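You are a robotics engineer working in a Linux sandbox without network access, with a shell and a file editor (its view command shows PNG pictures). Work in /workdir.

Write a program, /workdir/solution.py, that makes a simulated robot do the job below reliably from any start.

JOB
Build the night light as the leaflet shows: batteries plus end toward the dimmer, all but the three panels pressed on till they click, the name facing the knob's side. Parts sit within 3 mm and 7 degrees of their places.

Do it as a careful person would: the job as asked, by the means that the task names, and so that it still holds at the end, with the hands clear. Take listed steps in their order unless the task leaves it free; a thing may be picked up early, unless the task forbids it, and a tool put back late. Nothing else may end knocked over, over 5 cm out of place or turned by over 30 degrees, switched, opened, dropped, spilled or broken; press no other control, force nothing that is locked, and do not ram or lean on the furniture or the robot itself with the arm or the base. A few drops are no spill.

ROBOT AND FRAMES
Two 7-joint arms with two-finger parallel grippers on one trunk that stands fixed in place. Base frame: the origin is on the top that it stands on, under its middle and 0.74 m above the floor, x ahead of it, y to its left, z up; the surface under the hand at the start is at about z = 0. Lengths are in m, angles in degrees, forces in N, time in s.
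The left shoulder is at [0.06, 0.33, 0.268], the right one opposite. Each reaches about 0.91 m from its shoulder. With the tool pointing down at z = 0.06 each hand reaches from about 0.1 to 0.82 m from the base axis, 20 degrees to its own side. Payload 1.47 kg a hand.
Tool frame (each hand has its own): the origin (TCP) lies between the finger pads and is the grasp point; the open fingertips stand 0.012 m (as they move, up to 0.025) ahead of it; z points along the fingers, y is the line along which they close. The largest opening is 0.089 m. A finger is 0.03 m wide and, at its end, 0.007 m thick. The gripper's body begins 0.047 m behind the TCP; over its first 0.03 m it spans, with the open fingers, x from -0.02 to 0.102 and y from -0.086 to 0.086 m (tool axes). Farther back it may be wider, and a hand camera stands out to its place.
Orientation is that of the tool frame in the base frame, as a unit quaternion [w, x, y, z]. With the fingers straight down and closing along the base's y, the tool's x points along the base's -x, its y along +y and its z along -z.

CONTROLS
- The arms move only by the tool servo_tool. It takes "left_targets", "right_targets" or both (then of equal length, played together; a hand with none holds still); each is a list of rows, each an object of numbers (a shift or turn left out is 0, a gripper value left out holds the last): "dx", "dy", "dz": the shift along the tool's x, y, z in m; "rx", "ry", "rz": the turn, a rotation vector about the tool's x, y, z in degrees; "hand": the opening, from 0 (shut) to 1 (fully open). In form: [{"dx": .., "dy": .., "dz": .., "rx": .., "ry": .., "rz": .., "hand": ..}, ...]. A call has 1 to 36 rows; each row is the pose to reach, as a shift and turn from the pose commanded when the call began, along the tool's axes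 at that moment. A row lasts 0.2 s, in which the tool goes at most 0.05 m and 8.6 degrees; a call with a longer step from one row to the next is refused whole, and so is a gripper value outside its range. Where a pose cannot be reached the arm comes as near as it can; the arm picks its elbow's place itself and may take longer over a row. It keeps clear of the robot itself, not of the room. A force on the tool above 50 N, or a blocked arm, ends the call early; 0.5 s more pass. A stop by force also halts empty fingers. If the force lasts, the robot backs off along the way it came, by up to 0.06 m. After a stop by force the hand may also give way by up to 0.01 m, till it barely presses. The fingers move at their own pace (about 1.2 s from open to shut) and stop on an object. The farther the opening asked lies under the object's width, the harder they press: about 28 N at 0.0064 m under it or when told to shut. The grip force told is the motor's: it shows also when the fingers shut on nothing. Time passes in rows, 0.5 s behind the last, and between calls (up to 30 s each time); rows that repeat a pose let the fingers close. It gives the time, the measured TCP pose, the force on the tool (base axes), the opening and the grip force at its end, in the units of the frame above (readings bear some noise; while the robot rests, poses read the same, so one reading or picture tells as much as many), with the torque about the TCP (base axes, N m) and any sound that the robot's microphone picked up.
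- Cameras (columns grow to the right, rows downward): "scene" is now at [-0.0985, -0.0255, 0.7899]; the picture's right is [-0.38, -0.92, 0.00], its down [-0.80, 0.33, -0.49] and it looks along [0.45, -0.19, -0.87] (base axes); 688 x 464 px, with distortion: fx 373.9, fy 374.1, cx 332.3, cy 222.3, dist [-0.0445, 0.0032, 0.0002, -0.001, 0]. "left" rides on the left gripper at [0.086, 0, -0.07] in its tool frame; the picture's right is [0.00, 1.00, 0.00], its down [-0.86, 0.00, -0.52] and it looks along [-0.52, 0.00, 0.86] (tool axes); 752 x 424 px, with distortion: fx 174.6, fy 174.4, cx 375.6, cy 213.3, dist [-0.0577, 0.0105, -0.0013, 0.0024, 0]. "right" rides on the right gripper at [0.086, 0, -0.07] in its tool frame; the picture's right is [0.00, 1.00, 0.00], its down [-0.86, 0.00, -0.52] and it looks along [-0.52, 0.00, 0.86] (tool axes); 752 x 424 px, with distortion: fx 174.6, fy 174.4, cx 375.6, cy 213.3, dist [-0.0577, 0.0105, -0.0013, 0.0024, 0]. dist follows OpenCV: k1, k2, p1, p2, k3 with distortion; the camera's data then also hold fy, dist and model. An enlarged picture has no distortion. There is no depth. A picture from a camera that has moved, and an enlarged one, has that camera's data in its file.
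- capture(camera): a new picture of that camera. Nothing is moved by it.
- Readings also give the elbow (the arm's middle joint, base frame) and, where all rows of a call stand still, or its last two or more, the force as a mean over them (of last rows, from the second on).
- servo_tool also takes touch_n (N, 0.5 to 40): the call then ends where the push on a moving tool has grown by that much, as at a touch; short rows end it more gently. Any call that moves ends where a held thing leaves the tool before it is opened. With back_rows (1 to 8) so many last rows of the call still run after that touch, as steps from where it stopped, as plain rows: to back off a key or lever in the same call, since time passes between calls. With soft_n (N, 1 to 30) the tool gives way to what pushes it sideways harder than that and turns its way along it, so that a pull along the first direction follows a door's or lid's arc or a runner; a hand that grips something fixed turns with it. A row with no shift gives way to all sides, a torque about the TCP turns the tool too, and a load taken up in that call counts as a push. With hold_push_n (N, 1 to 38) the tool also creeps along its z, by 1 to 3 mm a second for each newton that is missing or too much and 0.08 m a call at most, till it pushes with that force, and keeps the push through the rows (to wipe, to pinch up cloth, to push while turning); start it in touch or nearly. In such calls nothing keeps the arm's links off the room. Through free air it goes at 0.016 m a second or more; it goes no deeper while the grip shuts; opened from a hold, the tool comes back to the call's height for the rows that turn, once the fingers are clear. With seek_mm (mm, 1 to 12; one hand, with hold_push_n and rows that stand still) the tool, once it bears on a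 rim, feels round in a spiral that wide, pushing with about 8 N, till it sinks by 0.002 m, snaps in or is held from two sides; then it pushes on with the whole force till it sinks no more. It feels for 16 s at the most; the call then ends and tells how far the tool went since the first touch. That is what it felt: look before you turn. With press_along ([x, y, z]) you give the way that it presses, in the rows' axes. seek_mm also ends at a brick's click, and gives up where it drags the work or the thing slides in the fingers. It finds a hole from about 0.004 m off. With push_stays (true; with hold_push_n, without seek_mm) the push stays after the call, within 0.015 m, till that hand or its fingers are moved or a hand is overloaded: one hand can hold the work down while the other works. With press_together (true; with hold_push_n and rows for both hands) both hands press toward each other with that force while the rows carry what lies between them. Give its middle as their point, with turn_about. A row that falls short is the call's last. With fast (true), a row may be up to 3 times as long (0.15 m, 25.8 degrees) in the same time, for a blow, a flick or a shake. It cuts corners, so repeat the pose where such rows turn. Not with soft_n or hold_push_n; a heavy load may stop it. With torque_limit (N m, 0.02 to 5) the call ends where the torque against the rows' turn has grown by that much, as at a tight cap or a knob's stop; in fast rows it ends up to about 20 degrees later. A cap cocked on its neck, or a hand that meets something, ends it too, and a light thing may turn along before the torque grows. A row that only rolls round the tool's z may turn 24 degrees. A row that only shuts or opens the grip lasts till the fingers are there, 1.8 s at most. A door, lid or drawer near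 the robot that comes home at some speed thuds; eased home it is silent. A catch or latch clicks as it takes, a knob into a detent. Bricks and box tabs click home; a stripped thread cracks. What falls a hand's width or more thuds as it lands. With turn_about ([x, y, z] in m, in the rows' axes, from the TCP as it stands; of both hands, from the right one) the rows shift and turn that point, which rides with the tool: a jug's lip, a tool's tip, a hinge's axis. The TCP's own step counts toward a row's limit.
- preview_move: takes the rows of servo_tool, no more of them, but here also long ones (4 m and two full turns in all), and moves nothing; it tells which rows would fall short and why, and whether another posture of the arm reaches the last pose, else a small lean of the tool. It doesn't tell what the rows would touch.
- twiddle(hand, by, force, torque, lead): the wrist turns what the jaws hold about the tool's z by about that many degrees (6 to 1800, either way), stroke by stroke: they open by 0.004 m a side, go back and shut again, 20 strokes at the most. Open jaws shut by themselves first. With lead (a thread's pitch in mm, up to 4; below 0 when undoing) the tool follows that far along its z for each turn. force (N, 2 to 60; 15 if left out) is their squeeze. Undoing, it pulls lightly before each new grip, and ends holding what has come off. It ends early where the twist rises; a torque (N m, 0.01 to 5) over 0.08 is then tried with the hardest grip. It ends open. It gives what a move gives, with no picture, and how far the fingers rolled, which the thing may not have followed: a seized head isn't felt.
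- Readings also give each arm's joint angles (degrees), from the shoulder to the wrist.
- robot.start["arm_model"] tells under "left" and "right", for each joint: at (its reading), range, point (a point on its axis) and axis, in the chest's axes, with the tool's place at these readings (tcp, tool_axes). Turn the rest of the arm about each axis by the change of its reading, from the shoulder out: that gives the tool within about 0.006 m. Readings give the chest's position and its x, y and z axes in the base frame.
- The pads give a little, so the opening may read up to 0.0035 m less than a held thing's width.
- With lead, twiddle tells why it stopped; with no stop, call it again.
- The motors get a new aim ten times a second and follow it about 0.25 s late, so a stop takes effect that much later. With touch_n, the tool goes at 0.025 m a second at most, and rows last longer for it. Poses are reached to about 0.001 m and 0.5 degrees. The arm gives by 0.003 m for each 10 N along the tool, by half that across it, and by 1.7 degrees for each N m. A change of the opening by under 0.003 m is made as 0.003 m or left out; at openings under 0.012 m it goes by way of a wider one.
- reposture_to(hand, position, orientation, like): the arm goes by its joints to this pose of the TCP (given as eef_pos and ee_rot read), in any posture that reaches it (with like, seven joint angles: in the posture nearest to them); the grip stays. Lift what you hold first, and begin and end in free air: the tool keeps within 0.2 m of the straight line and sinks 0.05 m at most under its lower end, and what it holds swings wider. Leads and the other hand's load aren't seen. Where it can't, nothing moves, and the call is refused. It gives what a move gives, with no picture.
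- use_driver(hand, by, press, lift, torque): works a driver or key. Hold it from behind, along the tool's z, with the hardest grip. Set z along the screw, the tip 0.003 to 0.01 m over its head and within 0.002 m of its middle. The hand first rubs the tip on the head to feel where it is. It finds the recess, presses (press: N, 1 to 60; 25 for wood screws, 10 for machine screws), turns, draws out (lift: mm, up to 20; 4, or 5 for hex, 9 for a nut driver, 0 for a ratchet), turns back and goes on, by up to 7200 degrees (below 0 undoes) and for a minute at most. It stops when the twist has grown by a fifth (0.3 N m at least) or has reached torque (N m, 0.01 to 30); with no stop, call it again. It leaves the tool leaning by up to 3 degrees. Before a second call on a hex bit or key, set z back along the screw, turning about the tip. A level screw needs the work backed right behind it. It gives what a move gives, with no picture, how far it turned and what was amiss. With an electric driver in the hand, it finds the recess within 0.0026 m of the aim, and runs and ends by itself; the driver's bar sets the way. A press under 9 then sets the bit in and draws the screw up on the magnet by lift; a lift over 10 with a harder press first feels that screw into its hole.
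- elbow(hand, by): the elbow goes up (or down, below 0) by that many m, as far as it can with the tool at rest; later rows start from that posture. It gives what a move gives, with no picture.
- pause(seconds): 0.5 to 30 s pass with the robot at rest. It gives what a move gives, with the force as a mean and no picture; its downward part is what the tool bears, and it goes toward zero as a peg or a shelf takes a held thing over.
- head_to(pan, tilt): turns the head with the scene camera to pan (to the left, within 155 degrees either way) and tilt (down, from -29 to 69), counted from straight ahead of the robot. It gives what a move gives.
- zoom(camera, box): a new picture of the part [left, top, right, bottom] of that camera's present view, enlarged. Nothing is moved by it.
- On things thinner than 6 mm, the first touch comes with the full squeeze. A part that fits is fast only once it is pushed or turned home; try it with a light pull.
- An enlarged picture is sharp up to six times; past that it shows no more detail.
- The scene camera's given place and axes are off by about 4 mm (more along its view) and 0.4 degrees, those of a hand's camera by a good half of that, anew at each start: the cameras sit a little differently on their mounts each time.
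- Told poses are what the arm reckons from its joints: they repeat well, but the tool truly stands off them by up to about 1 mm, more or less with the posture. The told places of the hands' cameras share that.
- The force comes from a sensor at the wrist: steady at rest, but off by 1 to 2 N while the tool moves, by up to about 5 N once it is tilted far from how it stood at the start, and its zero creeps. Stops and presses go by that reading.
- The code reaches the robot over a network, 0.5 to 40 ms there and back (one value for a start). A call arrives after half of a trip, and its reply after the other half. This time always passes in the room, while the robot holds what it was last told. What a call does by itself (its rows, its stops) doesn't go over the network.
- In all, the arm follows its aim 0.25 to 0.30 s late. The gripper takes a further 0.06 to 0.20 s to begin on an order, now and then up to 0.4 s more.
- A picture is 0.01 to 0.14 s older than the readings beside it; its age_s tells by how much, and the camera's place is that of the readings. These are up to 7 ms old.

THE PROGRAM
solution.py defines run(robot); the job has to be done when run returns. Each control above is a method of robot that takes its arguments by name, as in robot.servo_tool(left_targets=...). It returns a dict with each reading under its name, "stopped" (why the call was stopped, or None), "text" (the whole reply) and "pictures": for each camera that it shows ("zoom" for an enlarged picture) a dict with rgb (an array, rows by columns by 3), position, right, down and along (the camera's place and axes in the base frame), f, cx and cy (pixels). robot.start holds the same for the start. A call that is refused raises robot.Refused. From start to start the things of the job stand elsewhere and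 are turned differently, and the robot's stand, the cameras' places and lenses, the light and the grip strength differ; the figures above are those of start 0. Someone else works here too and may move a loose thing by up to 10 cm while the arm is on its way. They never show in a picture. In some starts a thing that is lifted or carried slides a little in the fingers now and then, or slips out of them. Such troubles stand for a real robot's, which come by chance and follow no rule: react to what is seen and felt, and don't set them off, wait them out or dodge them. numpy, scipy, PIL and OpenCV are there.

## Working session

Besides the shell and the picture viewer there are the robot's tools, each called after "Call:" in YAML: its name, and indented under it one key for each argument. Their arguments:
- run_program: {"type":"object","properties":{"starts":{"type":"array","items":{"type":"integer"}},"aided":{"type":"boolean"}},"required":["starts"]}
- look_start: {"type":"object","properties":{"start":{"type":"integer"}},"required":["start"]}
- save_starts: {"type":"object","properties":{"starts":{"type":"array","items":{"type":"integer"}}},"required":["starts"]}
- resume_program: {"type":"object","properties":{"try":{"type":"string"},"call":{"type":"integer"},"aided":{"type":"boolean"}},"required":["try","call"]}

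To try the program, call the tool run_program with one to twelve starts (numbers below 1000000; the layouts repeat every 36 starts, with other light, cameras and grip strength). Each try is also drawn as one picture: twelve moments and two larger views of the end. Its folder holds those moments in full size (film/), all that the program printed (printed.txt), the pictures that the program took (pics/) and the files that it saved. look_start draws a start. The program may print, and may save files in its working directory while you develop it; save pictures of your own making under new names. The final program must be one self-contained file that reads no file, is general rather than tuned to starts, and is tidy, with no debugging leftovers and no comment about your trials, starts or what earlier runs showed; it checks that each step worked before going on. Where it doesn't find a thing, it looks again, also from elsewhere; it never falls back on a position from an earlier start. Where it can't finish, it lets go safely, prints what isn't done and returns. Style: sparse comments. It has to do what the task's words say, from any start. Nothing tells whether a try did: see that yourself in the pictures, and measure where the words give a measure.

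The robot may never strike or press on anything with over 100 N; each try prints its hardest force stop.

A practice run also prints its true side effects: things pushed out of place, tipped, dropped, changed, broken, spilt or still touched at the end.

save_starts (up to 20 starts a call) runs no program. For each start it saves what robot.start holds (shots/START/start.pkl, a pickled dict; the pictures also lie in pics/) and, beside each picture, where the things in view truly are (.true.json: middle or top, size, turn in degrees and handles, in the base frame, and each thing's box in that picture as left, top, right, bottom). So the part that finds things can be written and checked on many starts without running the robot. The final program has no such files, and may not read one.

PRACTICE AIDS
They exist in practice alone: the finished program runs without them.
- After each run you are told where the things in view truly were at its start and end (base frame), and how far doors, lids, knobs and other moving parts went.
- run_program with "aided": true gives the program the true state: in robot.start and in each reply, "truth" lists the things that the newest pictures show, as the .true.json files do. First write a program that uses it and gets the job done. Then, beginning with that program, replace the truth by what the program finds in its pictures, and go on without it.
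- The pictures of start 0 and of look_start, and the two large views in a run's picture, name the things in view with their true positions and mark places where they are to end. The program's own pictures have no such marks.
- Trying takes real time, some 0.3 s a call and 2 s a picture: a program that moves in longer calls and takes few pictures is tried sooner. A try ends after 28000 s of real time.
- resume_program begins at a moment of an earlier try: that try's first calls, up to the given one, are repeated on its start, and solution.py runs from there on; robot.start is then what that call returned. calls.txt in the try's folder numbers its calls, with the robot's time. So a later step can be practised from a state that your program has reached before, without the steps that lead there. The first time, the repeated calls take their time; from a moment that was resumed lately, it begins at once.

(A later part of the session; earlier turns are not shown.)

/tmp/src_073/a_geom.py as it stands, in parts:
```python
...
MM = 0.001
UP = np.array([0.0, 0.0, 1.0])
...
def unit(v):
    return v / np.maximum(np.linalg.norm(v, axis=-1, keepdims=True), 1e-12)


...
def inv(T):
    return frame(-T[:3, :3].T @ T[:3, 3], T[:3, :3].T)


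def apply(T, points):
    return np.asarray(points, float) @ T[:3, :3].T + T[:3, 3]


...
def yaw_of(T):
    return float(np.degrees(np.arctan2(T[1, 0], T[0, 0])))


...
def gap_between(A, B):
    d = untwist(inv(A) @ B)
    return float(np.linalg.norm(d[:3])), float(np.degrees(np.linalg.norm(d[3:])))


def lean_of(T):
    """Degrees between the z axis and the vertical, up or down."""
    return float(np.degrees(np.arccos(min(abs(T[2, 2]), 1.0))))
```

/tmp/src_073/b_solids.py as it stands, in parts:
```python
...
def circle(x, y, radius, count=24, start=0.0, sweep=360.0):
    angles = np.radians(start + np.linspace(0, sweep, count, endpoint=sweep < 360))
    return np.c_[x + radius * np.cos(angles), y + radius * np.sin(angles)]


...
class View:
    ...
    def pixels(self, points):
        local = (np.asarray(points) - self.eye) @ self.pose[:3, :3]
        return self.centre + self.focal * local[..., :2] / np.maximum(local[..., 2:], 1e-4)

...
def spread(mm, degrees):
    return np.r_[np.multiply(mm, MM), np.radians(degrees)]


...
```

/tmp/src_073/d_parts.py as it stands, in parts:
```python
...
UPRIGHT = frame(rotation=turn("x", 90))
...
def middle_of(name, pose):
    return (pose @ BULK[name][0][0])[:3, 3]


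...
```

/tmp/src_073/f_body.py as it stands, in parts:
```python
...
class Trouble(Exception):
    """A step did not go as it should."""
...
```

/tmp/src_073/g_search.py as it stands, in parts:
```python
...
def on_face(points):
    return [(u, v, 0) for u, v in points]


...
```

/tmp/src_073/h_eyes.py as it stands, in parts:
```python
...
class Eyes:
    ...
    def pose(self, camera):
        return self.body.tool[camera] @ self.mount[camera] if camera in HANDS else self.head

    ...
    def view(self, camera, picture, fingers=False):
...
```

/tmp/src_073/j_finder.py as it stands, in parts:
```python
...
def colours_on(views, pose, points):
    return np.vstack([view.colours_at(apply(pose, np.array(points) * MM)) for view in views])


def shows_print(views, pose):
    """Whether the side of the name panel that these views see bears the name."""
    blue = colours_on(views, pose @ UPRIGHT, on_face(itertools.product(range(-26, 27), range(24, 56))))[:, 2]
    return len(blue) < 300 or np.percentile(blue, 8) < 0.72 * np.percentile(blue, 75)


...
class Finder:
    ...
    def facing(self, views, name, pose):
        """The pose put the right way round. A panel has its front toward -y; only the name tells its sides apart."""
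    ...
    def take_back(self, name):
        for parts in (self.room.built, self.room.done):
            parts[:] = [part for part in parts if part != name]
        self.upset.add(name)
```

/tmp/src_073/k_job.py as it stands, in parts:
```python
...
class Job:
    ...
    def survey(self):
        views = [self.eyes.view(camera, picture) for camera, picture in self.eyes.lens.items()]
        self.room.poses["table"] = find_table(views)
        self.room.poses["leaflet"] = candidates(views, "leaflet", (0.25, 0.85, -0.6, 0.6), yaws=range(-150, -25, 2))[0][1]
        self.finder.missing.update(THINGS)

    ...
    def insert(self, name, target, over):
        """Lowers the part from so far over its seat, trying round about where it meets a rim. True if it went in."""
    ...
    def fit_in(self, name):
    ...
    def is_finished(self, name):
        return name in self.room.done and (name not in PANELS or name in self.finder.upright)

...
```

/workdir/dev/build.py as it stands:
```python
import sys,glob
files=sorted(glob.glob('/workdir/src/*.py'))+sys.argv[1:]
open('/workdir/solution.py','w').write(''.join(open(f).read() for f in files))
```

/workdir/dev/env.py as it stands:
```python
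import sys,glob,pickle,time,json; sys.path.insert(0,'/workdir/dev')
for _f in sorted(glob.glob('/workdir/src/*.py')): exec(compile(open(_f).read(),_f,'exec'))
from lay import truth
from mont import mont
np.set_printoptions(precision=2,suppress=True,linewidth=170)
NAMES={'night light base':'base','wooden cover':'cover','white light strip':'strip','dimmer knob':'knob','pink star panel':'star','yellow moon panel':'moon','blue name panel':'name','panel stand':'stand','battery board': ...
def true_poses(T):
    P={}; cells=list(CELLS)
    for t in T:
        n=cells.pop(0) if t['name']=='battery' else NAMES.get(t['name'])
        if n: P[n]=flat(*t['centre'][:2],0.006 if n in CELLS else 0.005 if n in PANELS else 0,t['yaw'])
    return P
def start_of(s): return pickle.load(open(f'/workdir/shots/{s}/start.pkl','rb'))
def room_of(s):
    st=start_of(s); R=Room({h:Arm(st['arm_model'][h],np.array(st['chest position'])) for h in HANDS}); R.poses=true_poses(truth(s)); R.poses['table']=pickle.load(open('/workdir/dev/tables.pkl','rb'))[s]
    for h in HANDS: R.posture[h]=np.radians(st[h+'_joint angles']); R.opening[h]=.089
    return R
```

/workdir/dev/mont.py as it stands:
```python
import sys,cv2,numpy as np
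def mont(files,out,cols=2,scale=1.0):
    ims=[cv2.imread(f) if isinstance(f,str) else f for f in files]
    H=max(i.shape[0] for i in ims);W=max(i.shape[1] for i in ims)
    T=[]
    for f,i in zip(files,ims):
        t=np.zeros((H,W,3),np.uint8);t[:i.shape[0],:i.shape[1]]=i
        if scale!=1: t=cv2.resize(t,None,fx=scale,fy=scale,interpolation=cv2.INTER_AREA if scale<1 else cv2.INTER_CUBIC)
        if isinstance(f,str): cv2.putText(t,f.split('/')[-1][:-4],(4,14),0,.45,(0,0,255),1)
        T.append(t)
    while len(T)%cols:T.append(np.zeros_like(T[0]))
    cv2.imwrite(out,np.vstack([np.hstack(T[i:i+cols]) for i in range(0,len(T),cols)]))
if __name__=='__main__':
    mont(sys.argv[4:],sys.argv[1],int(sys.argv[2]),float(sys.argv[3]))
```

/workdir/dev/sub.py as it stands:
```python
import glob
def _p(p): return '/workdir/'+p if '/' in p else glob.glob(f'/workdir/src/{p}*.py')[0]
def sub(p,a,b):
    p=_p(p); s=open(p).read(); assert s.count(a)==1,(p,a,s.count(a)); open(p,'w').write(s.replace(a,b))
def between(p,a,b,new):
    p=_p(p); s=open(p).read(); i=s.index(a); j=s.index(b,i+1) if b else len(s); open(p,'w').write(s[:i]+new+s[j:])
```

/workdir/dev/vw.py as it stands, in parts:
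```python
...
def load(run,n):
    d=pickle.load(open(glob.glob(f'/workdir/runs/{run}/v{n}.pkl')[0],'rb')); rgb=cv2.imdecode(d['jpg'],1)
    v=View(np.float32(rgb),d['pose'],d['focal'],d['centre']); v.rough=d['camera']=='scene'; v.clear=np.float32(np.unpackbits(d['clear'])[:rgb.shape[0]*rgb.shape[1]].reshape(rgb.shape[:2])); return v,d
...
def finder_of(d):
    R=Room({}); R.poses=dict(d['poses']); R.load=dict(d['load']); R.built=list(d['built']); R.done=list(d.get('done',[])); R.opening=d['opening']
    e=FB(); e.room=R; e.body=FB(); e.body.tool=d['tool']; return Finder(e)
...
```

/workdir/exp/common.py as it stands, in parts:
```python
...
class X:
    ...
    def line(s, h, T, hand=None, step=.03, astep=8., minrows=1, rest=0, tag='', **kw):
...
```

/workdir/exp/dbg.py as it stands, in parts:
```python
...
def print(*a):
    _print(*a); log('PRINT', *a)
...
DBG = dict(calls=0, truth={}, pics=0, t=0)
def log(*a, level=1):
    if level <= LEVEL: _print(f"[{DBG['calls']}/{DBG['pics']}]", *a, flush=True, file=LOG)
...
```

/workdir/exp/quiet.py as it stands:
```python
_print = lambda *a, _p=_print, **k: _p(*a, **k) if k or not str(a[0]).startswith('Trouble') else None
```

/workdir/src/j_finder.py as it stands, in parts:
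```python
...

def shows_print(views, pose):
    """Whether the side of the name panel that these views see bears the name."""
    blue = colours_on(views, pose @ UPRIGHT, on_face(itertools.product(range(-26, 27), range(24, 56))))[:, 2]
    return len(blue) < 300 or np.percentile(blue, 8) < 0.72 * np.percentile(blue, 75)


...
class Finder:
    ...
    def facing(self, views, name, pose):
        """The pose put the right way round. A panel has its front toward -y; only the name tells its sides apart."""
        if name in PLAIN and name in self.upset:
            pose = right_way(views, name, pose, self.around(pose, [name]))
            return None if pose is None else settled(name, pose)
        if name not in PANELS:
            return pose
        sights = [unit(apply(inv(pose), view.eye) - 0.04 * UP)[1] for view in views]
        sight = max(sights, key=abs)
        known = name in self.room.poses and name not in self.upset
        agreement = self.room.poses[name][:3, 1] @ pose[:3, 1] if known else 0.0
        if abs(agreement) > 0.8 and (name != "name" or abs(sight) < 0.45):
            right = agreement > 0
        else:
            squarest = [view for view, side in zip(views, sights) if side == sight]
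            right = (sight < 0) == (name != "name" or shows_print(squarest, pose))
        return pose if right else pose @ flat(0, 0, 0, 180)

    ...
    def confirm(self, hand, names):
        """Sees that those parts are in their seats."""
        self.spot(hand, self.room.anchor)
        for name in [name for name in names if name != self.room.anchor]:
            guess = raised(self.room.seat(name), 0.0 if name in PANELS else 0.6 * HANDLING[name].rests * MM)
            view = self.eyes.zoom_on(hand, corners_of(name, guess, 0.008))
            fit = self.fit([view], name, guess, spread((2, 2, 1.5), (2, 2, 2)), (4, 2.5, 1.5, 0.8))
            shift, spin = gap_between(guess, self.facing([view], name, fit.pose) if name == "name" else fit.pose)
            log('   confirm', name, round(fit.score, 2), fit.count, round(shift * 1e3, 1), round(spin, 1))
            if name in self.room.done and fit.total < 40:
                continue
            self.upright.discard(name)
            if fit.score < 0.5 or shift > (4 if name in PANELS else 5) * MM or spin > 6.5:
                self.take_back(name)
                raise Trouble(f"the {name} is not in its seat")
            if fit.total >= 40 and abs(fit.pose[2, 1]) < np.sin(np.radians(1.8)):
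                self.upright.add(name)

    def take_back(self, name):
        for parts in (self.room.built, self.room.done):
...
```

View /workdir/runs/073_start557/film.png

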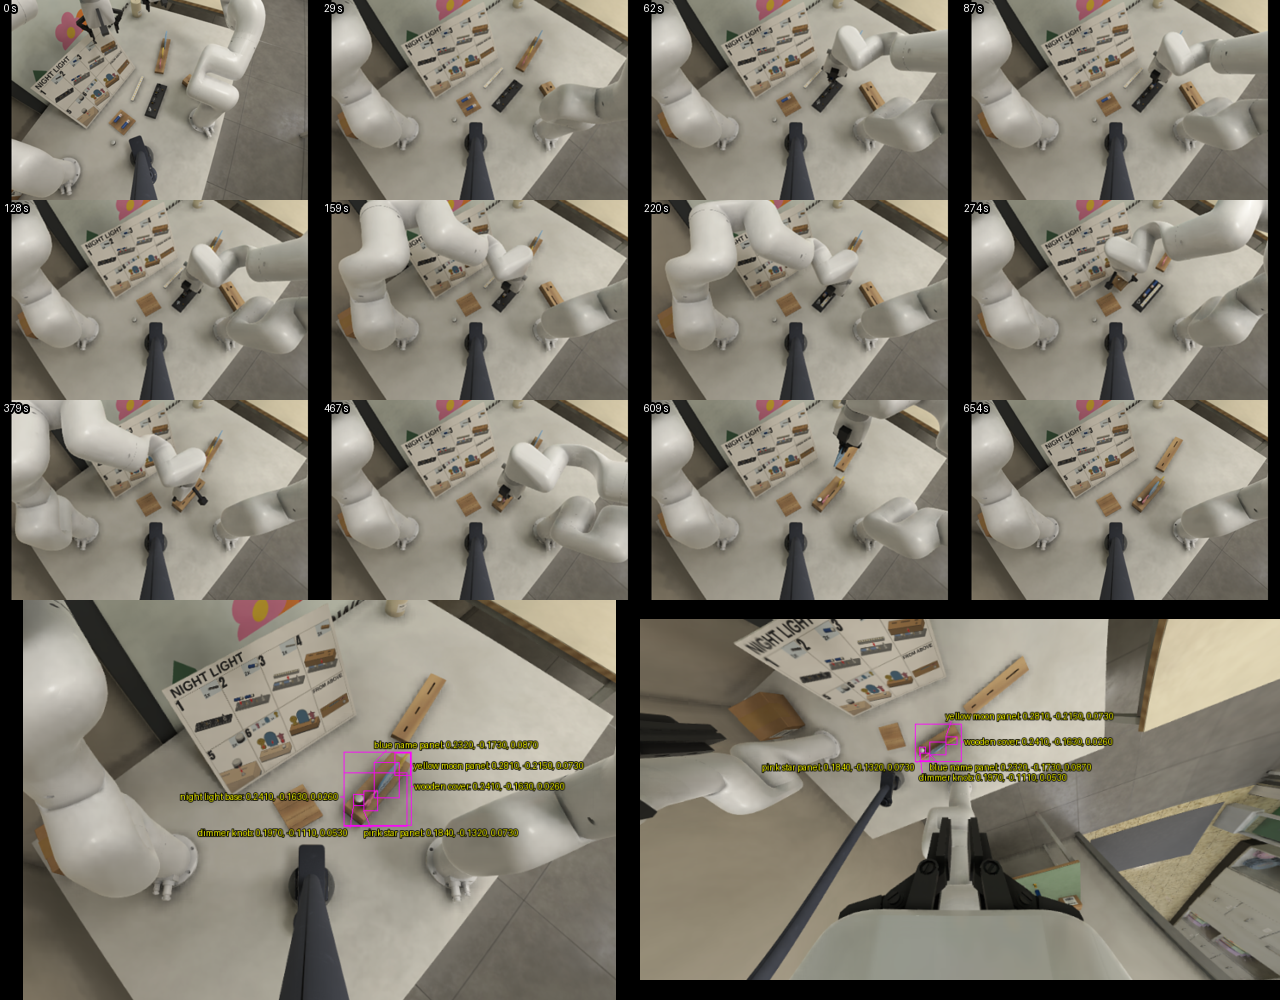

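```bash
cd /workdir && ls runs/073_start557 runs/073_start557/pics | tr '\n' ' ' | cut -c1-2500; cat dev/vw.py
```

```text
runs/073_start557: calls.txt film film.png pics printed.txt solution.py  runs/073_start557/pics: 000_left.json 000_left.png 000_right.json 000_right.png 000_scene.json 000_scene.png 008_zoom.json 008_zoom.png 009_zoom.json 009_zoom.png 012_scene.json 012_scene.png 013_zoom.json 013_zoom.png 014_zoom.json 014_zoom.png 015_zoom.json 015_zoom.png 016_zoom.json 016_zoom.png 017_zoom.json 017_zoom.png 018_zoom.json 018_zoom.png 023_zoom.json 023_zoom.png 030_zoom.json 030_zoom.png 035_zoom.json 035_zoom.png 044_zoom.json 044_zoom.png 056_zoom.json 056_zoom.png 059_zoom.json 059_zoom.png 080_zoom.json 080_zoom.png 081_zoom.json 081_zoom.png 099_zoom.json 099_zoom.png 104_zoom.json 104_zoom.png 113_zoom.json 113_zoom.png 122_zoom.json 122_zoom.png 125_zoom.json 125_zoom.png 152_zoom.json 152_zoom.png 153_zoom.json 153_zoom.png 170_zoom.json 170_zoom.png 174_zoom.json 174_zoom.png 183_zoom.json 183_zoom.png 189_zoom.json 189_zoom.png 192_zoom.json 192_zoom.png 213_zoom.json 213_zoom.png 214_zoom.json 214_zoom.png 236_zoom.json 236_zoom.png 240_zoom.json 240_zoom.png 249_zoom.json 249_zoom.png 260_zoom.json 260_zoom.png 263_zoom.json 263_zoom.png 308_zoom.json 308_zoom.png 328_zoom.json 328_zoom.png 332_zoom.json 332_zoom.png 341_zoom.json 341_zoom.png 350_zoom.json 350_zoom.png 354_zoom.json 354_zoom.png 386_zoom.json 386_zoom.png 387_zoom.json 387_zoom.png 408_zoom.json 408_zoom.png 413_zoom.json 413_zoom.png 421_zoom.json 421_zoom.png 430_zoom.json 430_zoom.png 434_zoom.json 434_zoom.png 467_zoom.json 467_zoom.png 468_zoom.json 468_zoom.png 476_zoom.json 476_zoom.png 481_zoom.json 481_zoom.png 489_zoom.json 489_zoom.png 497_zoom.json 497_zoom.png 500_zoom.json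 500_zoom.png 533_zoom.json 533_zoom.png 534_zoom.json 534_zoom.png 535_zoom.json 535_zoom.png 543_zoom.json 543_zoom.png 547_zoom.json 547_zoom.png 555_zoom.json 555_zoom.png 569_zoom.json 569_zoom.png 572_zoom.json 572_zoom.png 605_zoom.json 605_zoom.png 606_zoom.json 606_zoom.png 607_zoom.json 607_zoom.png 608_zoom.json 608_zoom.png 
from env import *
def load(run,n):
    d=pickle.load(open(glob.glob(f'/workdir/runs/{run}/v{n}.pkl')[0],'rb')); rgb=cv2.imdecode(d['jpg'],1)
    v=View(np.float32(rgb),d['pose'],d['focal'],d['centre']); v.rough=d['camera']=='scene'; v.clear=np.float32(np.unpackbits(d['clear'])[:rgb.shape[0]*rgb.shape[1]].reshape(rgb.shape[:2])); return v,d
class FB: pass
def finder_of(d):
    R=Room({}); R.poses=dict(d['poses']); R.load=dict(d['load']); R.built=list(d['built']); R.done=list(d.get('done',[])); R.opening=d['opening']
    e=FB(); e.room=R; e.body=FB(); e.body.tool=d['tool']; return Finder(e)
def log(*a,level=1): print(*a)
def report(*a): pass
import env; env.log=log; env.report=report
def draw(v,d,wires=True):
    im=np.ascontiguousarray(np.uint8(v.rgb*(.6+.4*v.clear[...,None]))[:,:,::-1])
    if wires:
        G=dict(d['poses']); G.update({l[0]:d['tool'][h]@l[1] for h,l in d['load'].items() if l})
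        for n,P in G.items():
            o=outline_in(v,SOLIDS[n],P,[(SOLIDS[m],Q) for m,Q in G.items() if m!=n]) if n not in ('leaflet','table') else None
            if o:
                for p in v.pixels(apply(P,o['point'])): cv2.circle(im,tuple(np.int32(p*8)),10,(0,255,0),-1,cv2.LINE_AA,3)
    return im
if __name__=='__main__':
    run,cols,sc=sys.argv[1],int(sys.argv[2]),float(sys.argv[3]); ims=[]
    for n in sys.argv[4:]:
        im=draw(*load(run,n.rstrip('r')),not n.endswith('r')); cv2.putText(im,n,(5,22),0,.8,(0,0,255),2); ims.append(im)
    mont(ims,'/workdir/pics/m.png',cols,sc)
```

```bash
cd /workdir/dev && cat > /tmp/m.py <<'E'
import sys,cv2; sys.path.insert(0,'/workdir/dev')
from mont import mont
run=sys.argv[1]; ims=[]
for n in sys.argv[4:]:
    im=cv2.imread(f'/workdir/runs/{run}/pics/{n}_zoom.png'); cv2.putText(im,n,(5,22),0,.8,(0,0,255),2); ims.append(im)
mont(ims,'/workdir/pics/m.png',int(sys.argv[2]),float(sys.argv[3]))
E
python3 /tmp/m.py 073_start557 3 0.6 016 543 547 555 569 572 605 607 608
```

```text
(no output)
```

View /workdir/pics/m.png

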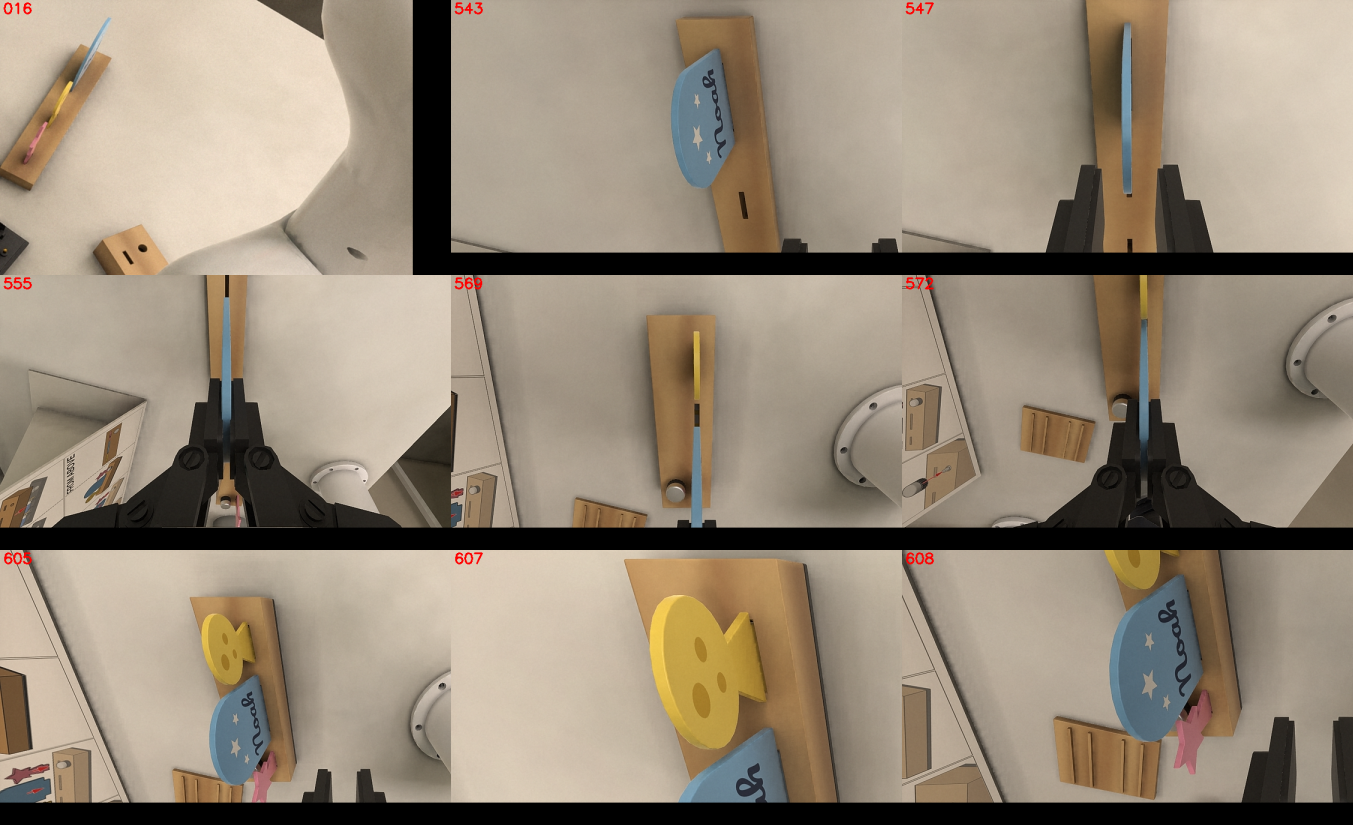

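```bash
cd /workdir/dev && cat > t_print.py <<'E'
from vw import *
import multiprocessing as mp, os
def one(f):
    run,n=f.split('/')[-2],f.split('/')[-1][1:-4]
    try: d=pickle.load(open(f,'rb'))
    except Exception: return
    if 'name' not in d['poses'] or 'clear' not in d: return
    P=d['poses']['name']; local=apply(inv(d['pose']),middle_of('name',P))
    if local[2]<0.02: return
    px=local[:2]/local[2]*d['focal']+d['centre']
    if not(60<px[0]<2*d['centre'][0]+400 and -200<px[1]<900): return
    try: v,d=load(run,n)
    except Exception: return
    h,w=v.rgb.shape[:2]
    if not(0.25*w<px[0]<0.75*w and 0.25*h<px[1]<0.75*h) and not (v.rough and 0<px[0]<w and 0<px[1]<h): return
    F=finder_of(d)
    fit=F.fit([v],'name',P,spread((4,4,2),(2,2,3)),(8,5,3,1.5,1))
    if fit.score<0.7 or fit.count<25: return
    c=colours_on([v],fit.pose@UPRIGHT,on_face(itertools.product(range(-26,27),range(24,56))))
    if len(c)<50: return
    s=unit(apply(inv(fit.pose),v.eye)-0.04*UP)[1]
    return run,n,v.rough,s,len(c),np.percentile(c[:,2],8)/np.percentile(c[:,2],75),lean_of(P),'name' in d['built']
if __name__=='__main__':
    fs=[f for r in sorted(glob.glob('/workdir/runs/0[2-7]*_start*')) for f in glob.glob(r+'/v*.pkl')]
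    print(len(fs))
    with mp.Pool(2) as p: out=[o for o in p.map(one,fs,20) if o]
    pickle.dump(out,open('/tmp/print.pkl','wb')); print(len(out))
E
OMP_NUM_THREADS=1 PYTHONPATH=.:$PYTHONPATH timeout 570 python3 t_print.py; grep -n "def colours_at" -A12 ../src/b_solids.py; grep -n "def on_face" -A4 ../src/*.py; grep -n "^UPRIGHT" ../src/*.py
```

```text
10920
684
153:    def colours_at(self, points):
154-        pixels = self.pixels(points)
155-        return self.sample(pixels, self.smooth)[self.shows(pixels)]
156-
157-    @functools.cached_property
158-    def likeness(self):
159-        """How much each pixel looks like each coloured kind, taking the brighter dull pixels for grey."""
160-        usable = self.smooth[::4, ::4][self.clear[::4, ::4] > 0]
161-        dull = usable[(usable.min(1) > 0.73 * usable.max(1)) & (usable.min(1) > 80)]
162-        grey = np.median(dull[dull.sum(1) >= np.median(dull.sum(1))], 0) if len(dull) > 200 else 170.0
163-        hue, colour, light = cv2.split(cv2.cvtColor(np.float32(self.smooth / grey), cv2.COLOR_RGB2HSV))
164-        greyish = ramp(colour, 0.55, 0.35)
165-        maps = {"black": ramp(light, 0.6, 0.4) * greyish, "jet": ramp(light, 0.38, 0.28) * greyish}
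../src/g_search.py:19:def on_face(points):
../src/g_search.py-20-    return [(u, v, 0) for u, v in points]
../src/g_search.py-21-
../src/g_search.py-22-
../src/g_search.py-23-def leaflet_marks():
../src/d_parts.py:13:UPRIGHT = frame(rotation=turn("x", 90))
```

```bash
cd /workdir/dev && cat > /tmp/pl.py <<'E'
import pickle,cv2,numpy as np
out=pickle.load(open('/tmp/print.pkl','rb'))
im=np.full((520,1100,3),255,np.uint8)
X=lambda s:int(550+s*520); Y=lambda r:int(500-r*480)
for s in np.arange(-1,1.01,.1): cv2.line(im,(X(s),0),(X(s),519),(225,225,225)); cv2.putText(im,f'{s:.1f}',(X(s)-12,515),0,.35,(0,0,0))
for r in np.arange(0,1.01,.1): cv2.line(im,(0,Y(r)),(1099,Y(r)),(225,225,225)); cv2.putText(im,f'{r:.1f}',(0,Y(r)),0,.35,(0,0,0))
cv2.line(im,(0,Y(.72)),(1099,Y(.72)),(0,150,0))
for run,n,rough,s,k,r,lean,built in out:
    cv2.circle(im,(X(s),Y(r)),3,(0,0,255) if rough else (0,160,0) if lean>20 else (255,0,0),-1 if k>=300 else 1)
cv2.imwrite('/workdir/pics/m.png',im)
print([(o[0],o[1],o[2],round(o[3],2),o[4],round(o[5],2)) for o in out if abs(o[3])>0.15 and (o[3]<0)!=(o[5]<0.72)])
E
python3 /tmp/pl.py
```

```text
[('024_start18', '31', True, np.float64(-0.46), 1696, np.float32(0.83)), ('024_start18', '18', True, np.float64(-0.46), 1696, np.float32(0.83)), ('024_start18', '44', True, np.float64(-0.46), 1696, np.float32(0.82)), ('024_start19', '31', True, np.float64(-0.54), 1696, np.float32(0.8)), ('024_start19', '45', True, np.float64(-0.53), 1696, np.float32(0.8)), ('024_start19', '18', True, np.float64(-0.53), 1696, np.float32(0.78)), ('024_start20', '19', True, np.float64(-0.41), 1696, np.float32(0.89)), ('024_start20', '33', True, np.float64(-0.41), 1696, np.float32(0.89)), ('024_start20', '46', True, np.float64(-0.41), 1696, np.float32(0.89)), ('024_start21', '62',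 True, np.float64(-0.5), 1696, np.float32(0.84)), ('024_start21', '48', True, np.float64(-0.5), 1696, np.float32(0.84)), ('024_start21', '18', True, np.float64(-0.5), 1696, np.float32(0.83)), ('024_start21', '35', True, np.float64(-0.5), 1696, np.float32(0.83)), ('024_start23', '20', True, np.float64(-0.26), 1696, np.float32(0.86)), ('024_start23', '33', True, np.float64(-0.26), 1696, np.float32(0.83)), ('024_start23', '46', True, np.float64(-0.26), 1696, np.float32(0.9)), ('027_start29', '13', True, np.float64(-0.5), 1696, np.float32(0.86)), ('027_start29', '26', True, np.float64(-0.5), 1696, np.float32(0.86)), ('027_start30', '14', True, np.float64(-0.47), 1696, np.float32(0.87)), ('027_start31', '13', True, np.float64(-0.57), 1696, np.float32(0.78)), ('027_start32', '12', True, np.float64(-0.58), 1696, np.float32(0.81)), ('027_start32', '25', True, np.float64(-0.58), 1696, np.float32(0.81)), ('027_start33', '12', True, np.float64(-0.51), 1696, np.float32(0.87)), ('027_start33', '25', True, np.float64(-0.51), 1696, np.float32(0.87)), ('027_start34', '17', True, np.float64(-0.54), 1696, np.float32(0.81)), ('027_start34', '30', True, np.float64(-0.54), 1696, np.float32(0.82)), ('027_start35', '12', True, np.float64(-0.42), 1696, np.float32(0.87)), ('027_start35', '25', True, np.float64(-0.42), 1696, np.float32(0.87)), ('027_start6', '13', True, np.float64(-0.4), 1696, np.float32(0.87)), ('027_start6', '26', True, np.float64(-0.4), 1696, np.float32(0.87)), ('028_start10', '126', True, np.float64(-0.46), 1696, np.float32(0.86)), ('028_start10', '151', True, np.float64(-0.46), 1696, np.float32(0.87)), ('028_start10', '70', True, np.float64(-0.46), 1696, np.float32(0.86)), ('028_start10', '105', True, np.float64(-0.47), 672, np.float32(0.89)), ('028_start10', '136', True, np.float64(-0.46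), 1696, np.float32(0.86)), ('028_start10', '80', True, np.float64(-0.46), 1696, np.float32(0.86)), ('028_start12', '76', True, np.float64(-0.54), 1696, np.float32(0.83)), ('028_start12', '66', True, np.float64(-0.54), 1696, np.float32(0.82)), ('028_start12', '56', True, np.float64(-0.54), 1696, np.float32(0.83)), ('028_start12', '87', True, np.float64(-0.54), 1696, np.float32(0.83)), ('028_start4', '50', True, np.float64(-0.6), 1696, np.float32(0.85)), ('028_start4', '38', True, np.float64(-0.6), 1696, np.float32(0.85)), ('028_start4', '28', True, np.float64(-0.6), 1696, np.float32(0.86)), ('028_start4', '62', True, np.float64(-0.6), 1696, np.float32(0.86)), ('029_start0', '46', True, np.float64(-0.5), 1696, np.float32(0.87)), ('029_start0', '62', True, np.float64(-0.5), 1696, np.float32(0.87)), ('029_start5', '61', True, np.float64(-0.53), 1696, np.float32(0.79)), ('030_start10', '51', False, np.float64(-0.32), 1696, np.float32(0.81)), ('030_start26', '62', True, np.float64(-0.58), 1696, np.float32(0.88)), ('031_start105', '59', True, np.float64(-0.51), 1696, np.float32(0.85)), ('031_start106', '31', True, np.float64(-0.57), 1696, np.float32(0.82)), ('032_start1', '23', True, np.float64(-0.37), 1696, np.float32(0.9)), ('032_start19', '24', True, np.float64(-0.54), 1696, np.float32(0.8)), ('032_start24', '27', True, np.float64(-0.61), 1696, np.float32(0.81)), ('032_start7', '27', True, np.float64(-0.49), 1696, np.float32(0.87)), ('033_start118', '51', False, np.float64(-0.31), 1696, np.float32(0.85)), ('034_start120', '47', True, np.float64(-0.54), 1696, np.float32(0.82)), ('037_start10', '55', False, np.float64(-0.33), 1696, np.float32(0.8)), ('038_start10', '51', False, np.float64(-0.32), 1696, np.float32(0.8))]
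```

View /workdir/pics/m.png

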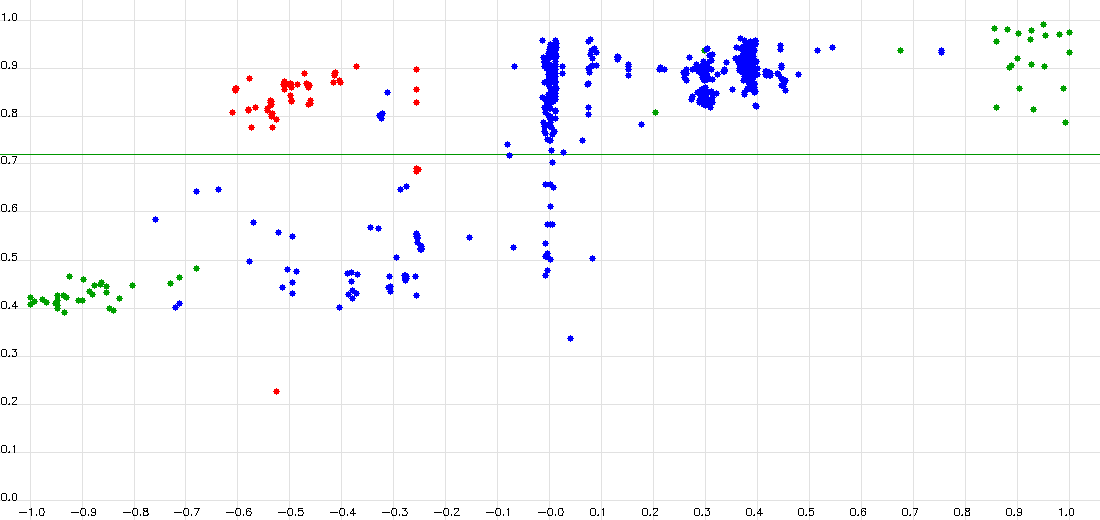

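```bash
cd /workdir/dev && python3 - <<'E'
import pickle
out=pickle.load(open('/tmp/print.pkl','rb'))
print([(o[0],o[1],round(float(o[3]),2),round(float(o[5]),2),o[7]) for o in out if not o[2] and o[3]<-0.15 and o[5]>0.6])
print([(o[0],o[1],round(float(o[3]),2),round(float(o[5]),2),o[7]) for o in out if not o[2] and o[3]>0.15 and o[5]<0.815])
E
OMP_NUM_THREADS=1 PYTHONPATH=.:$PYTHONPATH python3 - <<'E'
from vw import *
ims=[]
for run,n in [('030_start10',51),('033_start118',51),('037_start10',55),('034_start120',47),('032_start24',27),('032_start7',27)]:
    v,d=load(run,n); P=d['poses']['name']; im=np.ascontiguousarray(np.uint8(v.rgb)[:,:,::-1])
    for p in v.pixels(apply(P@UPRIGHT,np.array([(-26,24,0),(26,24,0),(26,55,0),(-26,55,0)])*MM)): cv2.circle(im,tuple(np.int32(p)),2,(0,0,255),-1)
    ims.append(im)
mont(ims,'/workdir/pics/m.png',3,0.65)
E
sed -n 122,152p ../src/b_solids.py
```

```text
[('028_start10', '64', -0.64, 0.65, False), ('030_start10', '51', -0.32, 0.81, False), ('031_start105', '48', -0.28, 0.65, False), ('031_start105', '35', -0.29, 0.65, False), ('033_start118', '51', -0.31, 0.85, False), ('037_start10', '55', -0.33, 0.8, False), ('038_start10', '51', -0.32, 0.8, False), ('038_start119', '38', -0.68, 0.64, False)]
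[('030_start6', '64', 0.2, 0.81, False), ('038_start32', '127', 0.99, 0.79, False), ('071_start22', '150', 0.93, 0.81, False), ('071_start5', '52', 0.18, 0.78, False)]
        return self.pose[:3, 3]

    def pixels(self, points):
        local = (np.asarray(points) - self.eye) @ self.pose[:3, :3]
        return self.centre + self.focal * local[..., :2] / np.maximum(local[..., 2:], 1e-4)

    def rays(self, pixels):
        xy = (np.asarray(pixels, float) - self.centre) / self.focal
        return unit(np.concatenate([xy, np.ones_like(xy[..., :1])], -1) @ self.pose[:3, :3].T)

    @staticmethod
    def sample(pixels, image):
        u, v = np.atleast_2d(*np.moveaxis(np.clip(pixels, -9, 9999).astype(np.float32), -1, 0))
        return cv2.remap(image, u, v, cv2.INTER_LINEAR).reshape(pixels.shape[:-1] + image.shape[2:])

    def shows(self, pixels):
        return self.sample(pixels, self.clear) > 0.99

    def hide_balls(self, balls):
        height, width = self.clear.shape
        rays = self.rays(np.moveaxis(np.mgrid[2:width:4, 2:height:4], 0, -1))
        to = balls[:, :3] - self.eye
        tangent = np.sqrt(np.maximum(dots(to, to) - balls[:, 3] ** 2, 1e-6))
        free = np.all(rays @ to.T < tangent, -1).T.astype(np.float32)
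        self.clear *= cv2.resize(free, (width, height), interpolation=cv2.INTER_NEAREST)

    def hide_solids(self, solids, pose):
        for solid in solids:
            pixels = np.clip(self.pixels(apply(pose, solid.corners)), -2e4, 2e4)
            cv2.fillConvexPoly(self.clear, cv2.convexHull(pixels.round().astype(np.int32)), 0)
```

View /workdir/pics/m.png

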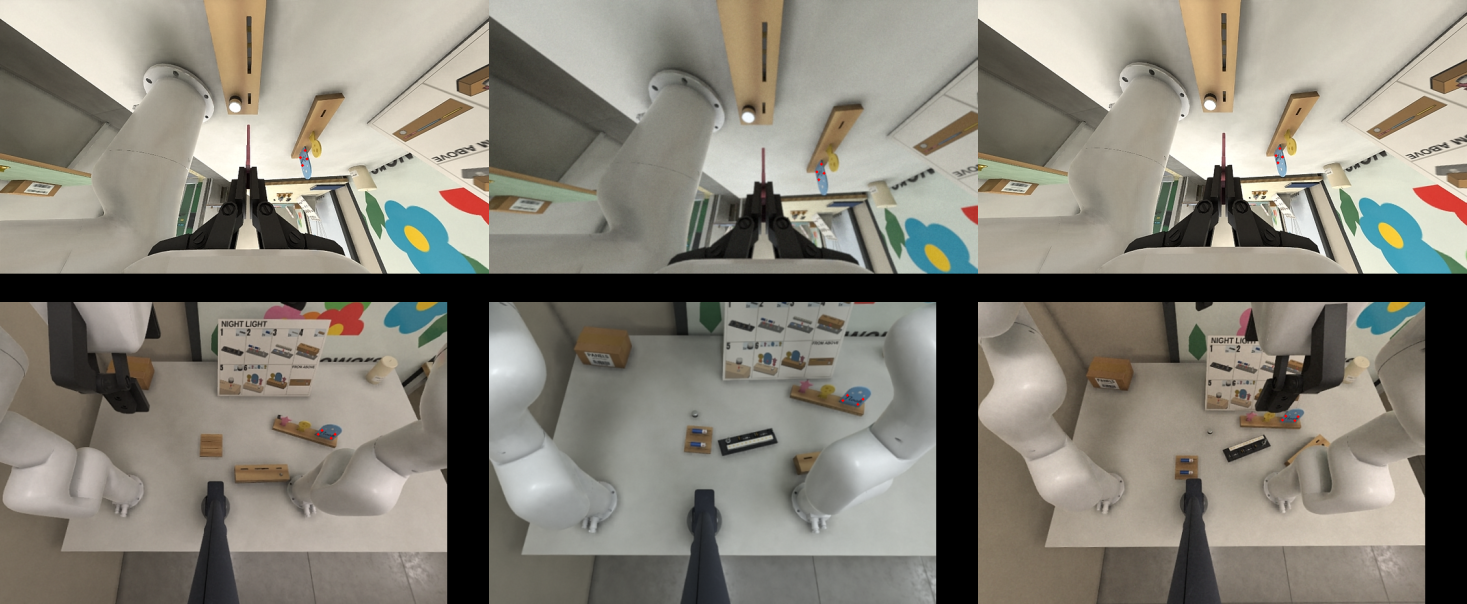

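```bash
cd /workdir/dev && python3 - <<'E'
import pickle,collections
out=pickle.load(open('/tmp/print.pkl','rb'))
D=collections.defaultdict(lambda:[[],[]])
for run,n,rough,s,k,r,lean,built in out:
    if not rough and lean<20 and run>='033': D[run][built].append(abs(float(s)))
print(len(D))
print(' '.join(f"{r[:3]}/{r[9:]}:{max(a,default=-1):.2f},{max(b,default=-1):.2f}" for r,(a,b) in D.items() if b))
E
grep -n "on_face" ../src/*.py
```

```text
65
033/112:0.29,0.39 033/113:0.30,0.38 033/114:0.30,0.38 033/115:0.30,0.39 033/116:0.31,0.40 033/117:0.30,0.37 033/118:0.31,0.38 033/121:0.30,0.38 033/122:0.28,0.37 033/123:0.28,0.37 034/116:0.31,0.40 034/119:0.29,0.38 034/120:0.30,0.38 034/124:0.30,0.38 034/3:0.30,0.38 037/10:0.33,0.39 037/203:0.30,0.38 037/206:0.49,0.38 037/207:0.29,0.38 037/26:0.30,0.39 038/10:0.32,0.39 038/119:0.68,0.38 038/12:0.30,0.38 038/200:0.29,0.38 038/204:0.31,0.39 038/24:0.52,0.38 038/29:0.29,0.37 038/3:0.29,0.38 038/32:0.35,0.38 038/7:0.31,0.40 039/12:0.30,0.38 039/126:0.49,0.39 039/127:0.30,0.39 039/128:0.29,0.38 039/129:0.30,0.37 039/130:0.30,0.39 039/200:0.29,0.38 039/204:0.31,0.39 039/207:0.29,0.37 039/32:0.27,0.36 041/5:0.31,0.75 042/15:0.30,0.38 042/19:0.30,0.39 042/2:0.31,0.37 042/22:0.29,0.37 042/24:0.29,0.39 042/300:0.30,0.38 058/510:-1.00,0.45 059/516:-1.00,0.45 060/514:-1.00,0.45 061/518:-1.00,0.44 062/516:-1.00,0.45 068/545:0.29,0.38 071/14:0.31,0.71 071/15:0.50,0.37 071/22:0.40,0.38 071/5:0.49,0.39 071/534:0.30,0.72
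../src/g_search.py:19:def on_face(points):
../src/g_search.py:24:    blank = on_face([(-150, 235), (-150, 160), (-50, 160), (50, 160), (150, 155), (145, 110), (145, 30), (50, 22),
../src/g_search.py:26:    wood = on_face([(120, 215), (145, 210), (170, 203), (115, 68), (140, 66), (165, 66), (20, 68), (45, 62),
../src/g_search.py:28:    black = on_face([(-180, 201), (-165, 198), (-150, 194), (-138, 189), (-120, 186)])
../src/g_search.py:29:    sky = on_face([(-48, 94), (-55, 80), (53, 102), (53, 85)])
../src/g_search.py:37:    return marks(kind, on_face(inside), on_face(outside), UPRIGHT)
../src/j_finder.py:44:    blue = colours_on(views, pose @ UPRIGHT, on_face(itertools.product(range(-26, 27), range(24, 56))))[:, 2]
```

```bash
cd /workdir && cat > /tmp/e27.py <<'E'
import sys; sys.path.insert(0,'dev')
from sub import *
sub('j_', '''def shows_print(views, pose):
    """Whether the side of the name panel that these views see bears the name."""
    blue = colours_on(views, pose @ UPRIGHT, on_face(itertools.product(range(-26, 27), range(24, 56))))[:, 2]
    return len(blue) < 300 or np.percentile(blue, 8) < 0.72 * np.percentile(blue, 75)
''', '''def slant_of(view, pose):
    """How squarely a view sees a panel: -1 from the front, 0 by its edge, 1 from behind."""
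    return unit(apply(inv(pose), view.eye) - 0.04 * UP)[1]


def reads_right(view, pose):
    """Whether the name is on the front of a panel in that pose; None if the view doesn't tell."""
    slant = slant_of(view, pose)
    light = colours_on([view], pose, list(itertools.product(range(-26, 27), [2 * np.sign(slant)], range(24, 56)))).max(1)
    if abs(slant) < 0.2 or len(light) < 300:
        return None
    return (np.percentile(light, 8) < 0.72 * np.percentile(light, 75)) == (slant < 0)
''')
sub('j_', '''        sights = [unit(apply(inv(pose), view.eye) - 0.04 * UP)[1] for view in views]
        sight = max(sights, key=abs)
        known = name in self.room.poses and name not in self.upset
        agreement = self.room.poses[name][:3, 1] @ pose[:3, 1] if known else 0.0
        if abs(agreement) > 0.8 and (name != "name" or abs(sight) < 0.45):
            right = agreement > 0
        else:
            squarest = [view for view, side in zip(views, sights) if side == sight]
            right = (sight < 0) == (name != "name" or shows_print(squarest, pose))
''', '''        squarest = max(views, key=lambda view: abs(slant_of(view, pose)))
        right = reads_right(squarest, pose) if name == "name" else None
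        if right is None:
            known = name in self.room.poses and name not in self.upset
            agreement = self.room.poses[name][:3, 1] @ pose[:3, 1] if known else 0.0
            right = agreement > 0 if abs(agreement) > 0.8 else slant_of(squarest, pose) < 0
''')
sub('j_', '''            shift, spin = gap_between(guess, self.facing([view], name, fit.pose) if name == "name" else fit.pose)
''', '''            shift, spin = gap_between(guess, fit.pose)
''')
sub('j_', '''                raise Trouble(f"the {name} is not in its seat")
''', '''                raise Trouble(f"the {name} is not in its seat")
            if name == "name" and name not in self.room.done and not reads_right(view, fit.pose):
                self.take_back(name)
                raise Trouble("the name is not seen to face the knob's side")
''')
E
python3 /tmp/e27.py && cd dev && sed -i "s/    return run,n,v.rough,s,len(c),np.percentile(c\[:,2\],8)\/np.percentile(c\[:,2\],75),lean_of(P),'name' in d\['built'\]/    c=colours_on([v],fit.pose,list(itertools.product(range(-26,27),[2*np.sign(s)],range(24,56)))).max(1)\n    if len(c)<50 or 0.07*v.focal\/local[2]<100: return\n    return run,n,v.rough,s,len(c),np.percentile(c,8)\/np.percentile(c,75),lean_of(P),'name' in d['built']/" t_print.py && OMP_NUM_THREADS=1 PYTHONPATH=.:$PYTHONPATH timeout 570 python3 t_print.py && python3 /tmp/pl.py
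```

```text
10920
536
[('030_start6', '64', False, np.float64(0.2), 1696, np.float32(0.7))]
```

View /workdir/pics/m.png

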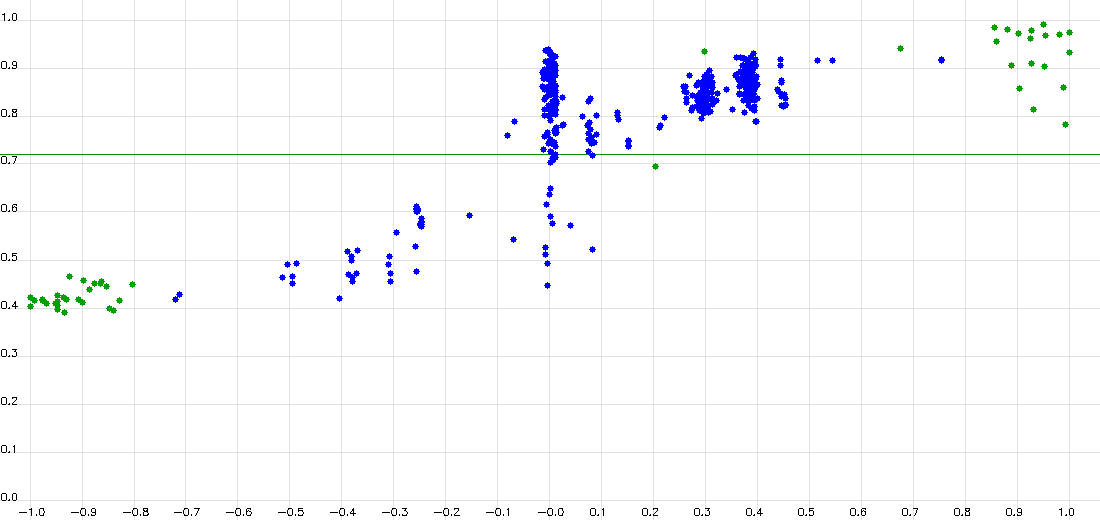

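```bash
cd /workdir && cat > /tmp/e28.py <<'E'
import sys; sys.path.insert(0,'dev')
from sub import *
sub('j_', "list(itertools.product(range(-26, 27), [2 * np.sign(slant)], range(24, 56)))", "list(itertools.product(range(-26, 27), [0], range(24, 56)))")
sub('j_', "< 0.72 * np.percentile(light, 75)", "< 0.7 * np.percentile(light, 75)")
E
python3 /tmp/e28.py && cd dev && sed -i "s/\[2\*np.sign(s)\]/[0]/" t_print.py && OMP_NUM_THREADS=1 PYTHONPATH=.:$PYTHONPATH timeout 570 python3 t_print.py && python3 - <<'E'
import pickle,numpy as np
out=pickle.load(open('/tmp/print.pkl','rb'))
f=sorted(round(float(o[5]),2) for o in out if o[3]<-0.2); b=sorted(round(float(o[5]),2) for o in out if o[3]>0.2)
print(len(f),f[-8:],len(b),b[:8])
E
cat check063.py
```

```text
10920
537
70 [0.55, 0.55, 0.55, 0.55, 0.55, 0.55, 0.55, 0.56] 306 [0.79, 0.81, 0.81, 0.82, 0.82, 0.82, 0.82, 0.82]
import glob,json,cv2,numpy as np,re
from mont import mont
# end truth: base, moon, name, star, knob, cover (x,y,yaw) as reported
T={522:[(.278,-.076,-7.5),(.216,-.055,-7),(.279,-.063,-7),(.343,-.071,-7),(.344,-.095,0),(.278,-.076,-7)],
523:[(.378,.094,-92),(.393,.157,-91),(.392,.094,-92),(.389,.03,-92),(.365,.026,0),(.378,.094,-92)],
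524:[(.409,-.154,125),(.435,-.213,126),(.398,-.162,125),(.361,-.11,125),(.379,-.092,0),(.409,-.154,125)],
525:[(.263,-.173,-178),(.327,-.183,-178),(.263,-.185,-178),(.2,-.189,-178),(.195,-.164,0),(.263,-.173,-178)],
526:[(.256,-.136,125),(.282,-.197,125),(.246,-.144,124),(.21,-.091,125),(.227,-.074,0),(.256,-.136,125)],
527:[(.257,-.208,159.5),(.312,-.243,159),(.253,-.22,159),(.193,-.198,160),(.197,-.174,0),(.257,-.208,159)],
528:[(.264,-.146,104),(.267,-.211,105),(.252,-.149,104),(.236,-.087,105),(.258,-.077,0),(.264,-.146,104)],
529:[(.25,.093,-6),(.188,.112,-6),(.252,.106,-6),(.315,.099,-6),(.317,.075,0),(.25,.093,-6)],
530:[(.347,.062,45),(.292,.027,45),(.337,.071,45),(.382,.117,45),(.403,.102,0),(.347,.062,45)],
531:[(.246,-.062,77),(.219,-.121,77),(.234,-.059,77),(.248,.004,77),(.272,.002,0),(.246,-.062,77)],
532:[(.39,-.152,-65),(.374,-.089,-64),(.401,-.146,-64),(.429,-.204,-65),(.409,-.218,0),(.39,-.152,-65)],
533:[(.321,-.172,168),(.38,-.198,168),(.319,-.185,168),(.255,-.172,168),(.256,-.148,0),(.321,-.172,168)]}
seats=[(-64,13),(0,13),(64,13),(68,-11),(0,0)]
ims=[]
for s,(b,*ps) in T.items():
    a=np.radians(b[2]);R=np.array([[np.cos(a),-np.sin(a)],[np.sin(a),np.cos(a)]])
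    print(s,[round(float(np.linalg.norm(R.T@(np.array(p[:2])-b[:2])*1e3-q)),1) for p,q in zip(ps,seats)],[p[2]-b[2] for p in ps[:3]])
    u,v=np.meshgrid(np.arange(-105,105,1/3),np.arange(38,-38,-1/3))
    P=np.dstack([(np.dstack([u,v])/1e3)@R.T+b[:2],np.full(u.shape,.029)])
    best=None
    for f in sorted(glob.glob(f'../runs/063_start{s}/pics/*zoom.json')):
        j=json.load(open(f));d=P-j['position'];z=d@j['along']
        if z.min()<.02: continue
        im=cv2.imread(f[:-4]+'png')
        o=cv2.remap(im,(j['f']*(d@j['right'])/z+j['cx']).astype('f4'),(j['f']*(d@j['down'])/z+j['cy']).astype('f4'),cv2.INTER_LINEAR)
        o2=o.astype(int);blue=(o2[...,0]>o2[...,2]+35)
        sc=min(blue[(abs(u-c+7)<15)&(abs(v+11)<5)].mean() for c in (-60.2,1.8))
        strip=o2[(abs(u)<70)&(abs(v-13)<4)].min(1).mean()>110
        if sc>.3 and (best is None or (strip,sc)>best[0]): best=((strip,sc),o,f)
    cv2.putText(best[1],f'{s} {best[2][-13:-10]}',(4,16),0,.6,(0,255,255),2);ims.append(best[1])
mont(ims,'/tmp/cells063.png',3,.66)
```

```bash
cd /workdir && cat > exp/mode_flip.py <<'E'


ORDER = ("cover", "knob", "name")
_reads = reads_right
def reads_right(view, pose):
    r = _reads(view, pose)
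    log('   reads', r, round(slant_of(view, pose), 2), DBG.get('flip'))
    return (not r) if r is not None and DBG.get('flip') else r
_let_go = Job.let_go
def let_go(self, pose):
    if self.room.load[self.hand][0] == 'name': DBG['flip'] = False
    _let_go(self, pose)
Job.let_go = let_go
def build(self):
    T = {t['name']: t for t in self.body.robot.start.get('truth', [])}
    self.survey()
    DBG['flip'] = abs(yaw_of(self.room.poses['leaflet']) + 53) > 4
    for name in ORDER + 3 * ("name",):
        self.is_finished(name) or self.fit_in(name)
Job.build = build
E
python3 dev/build.py exp/dbg.py exp/quiet.py exp/mode_flip.py
```

```text
(no output)
```

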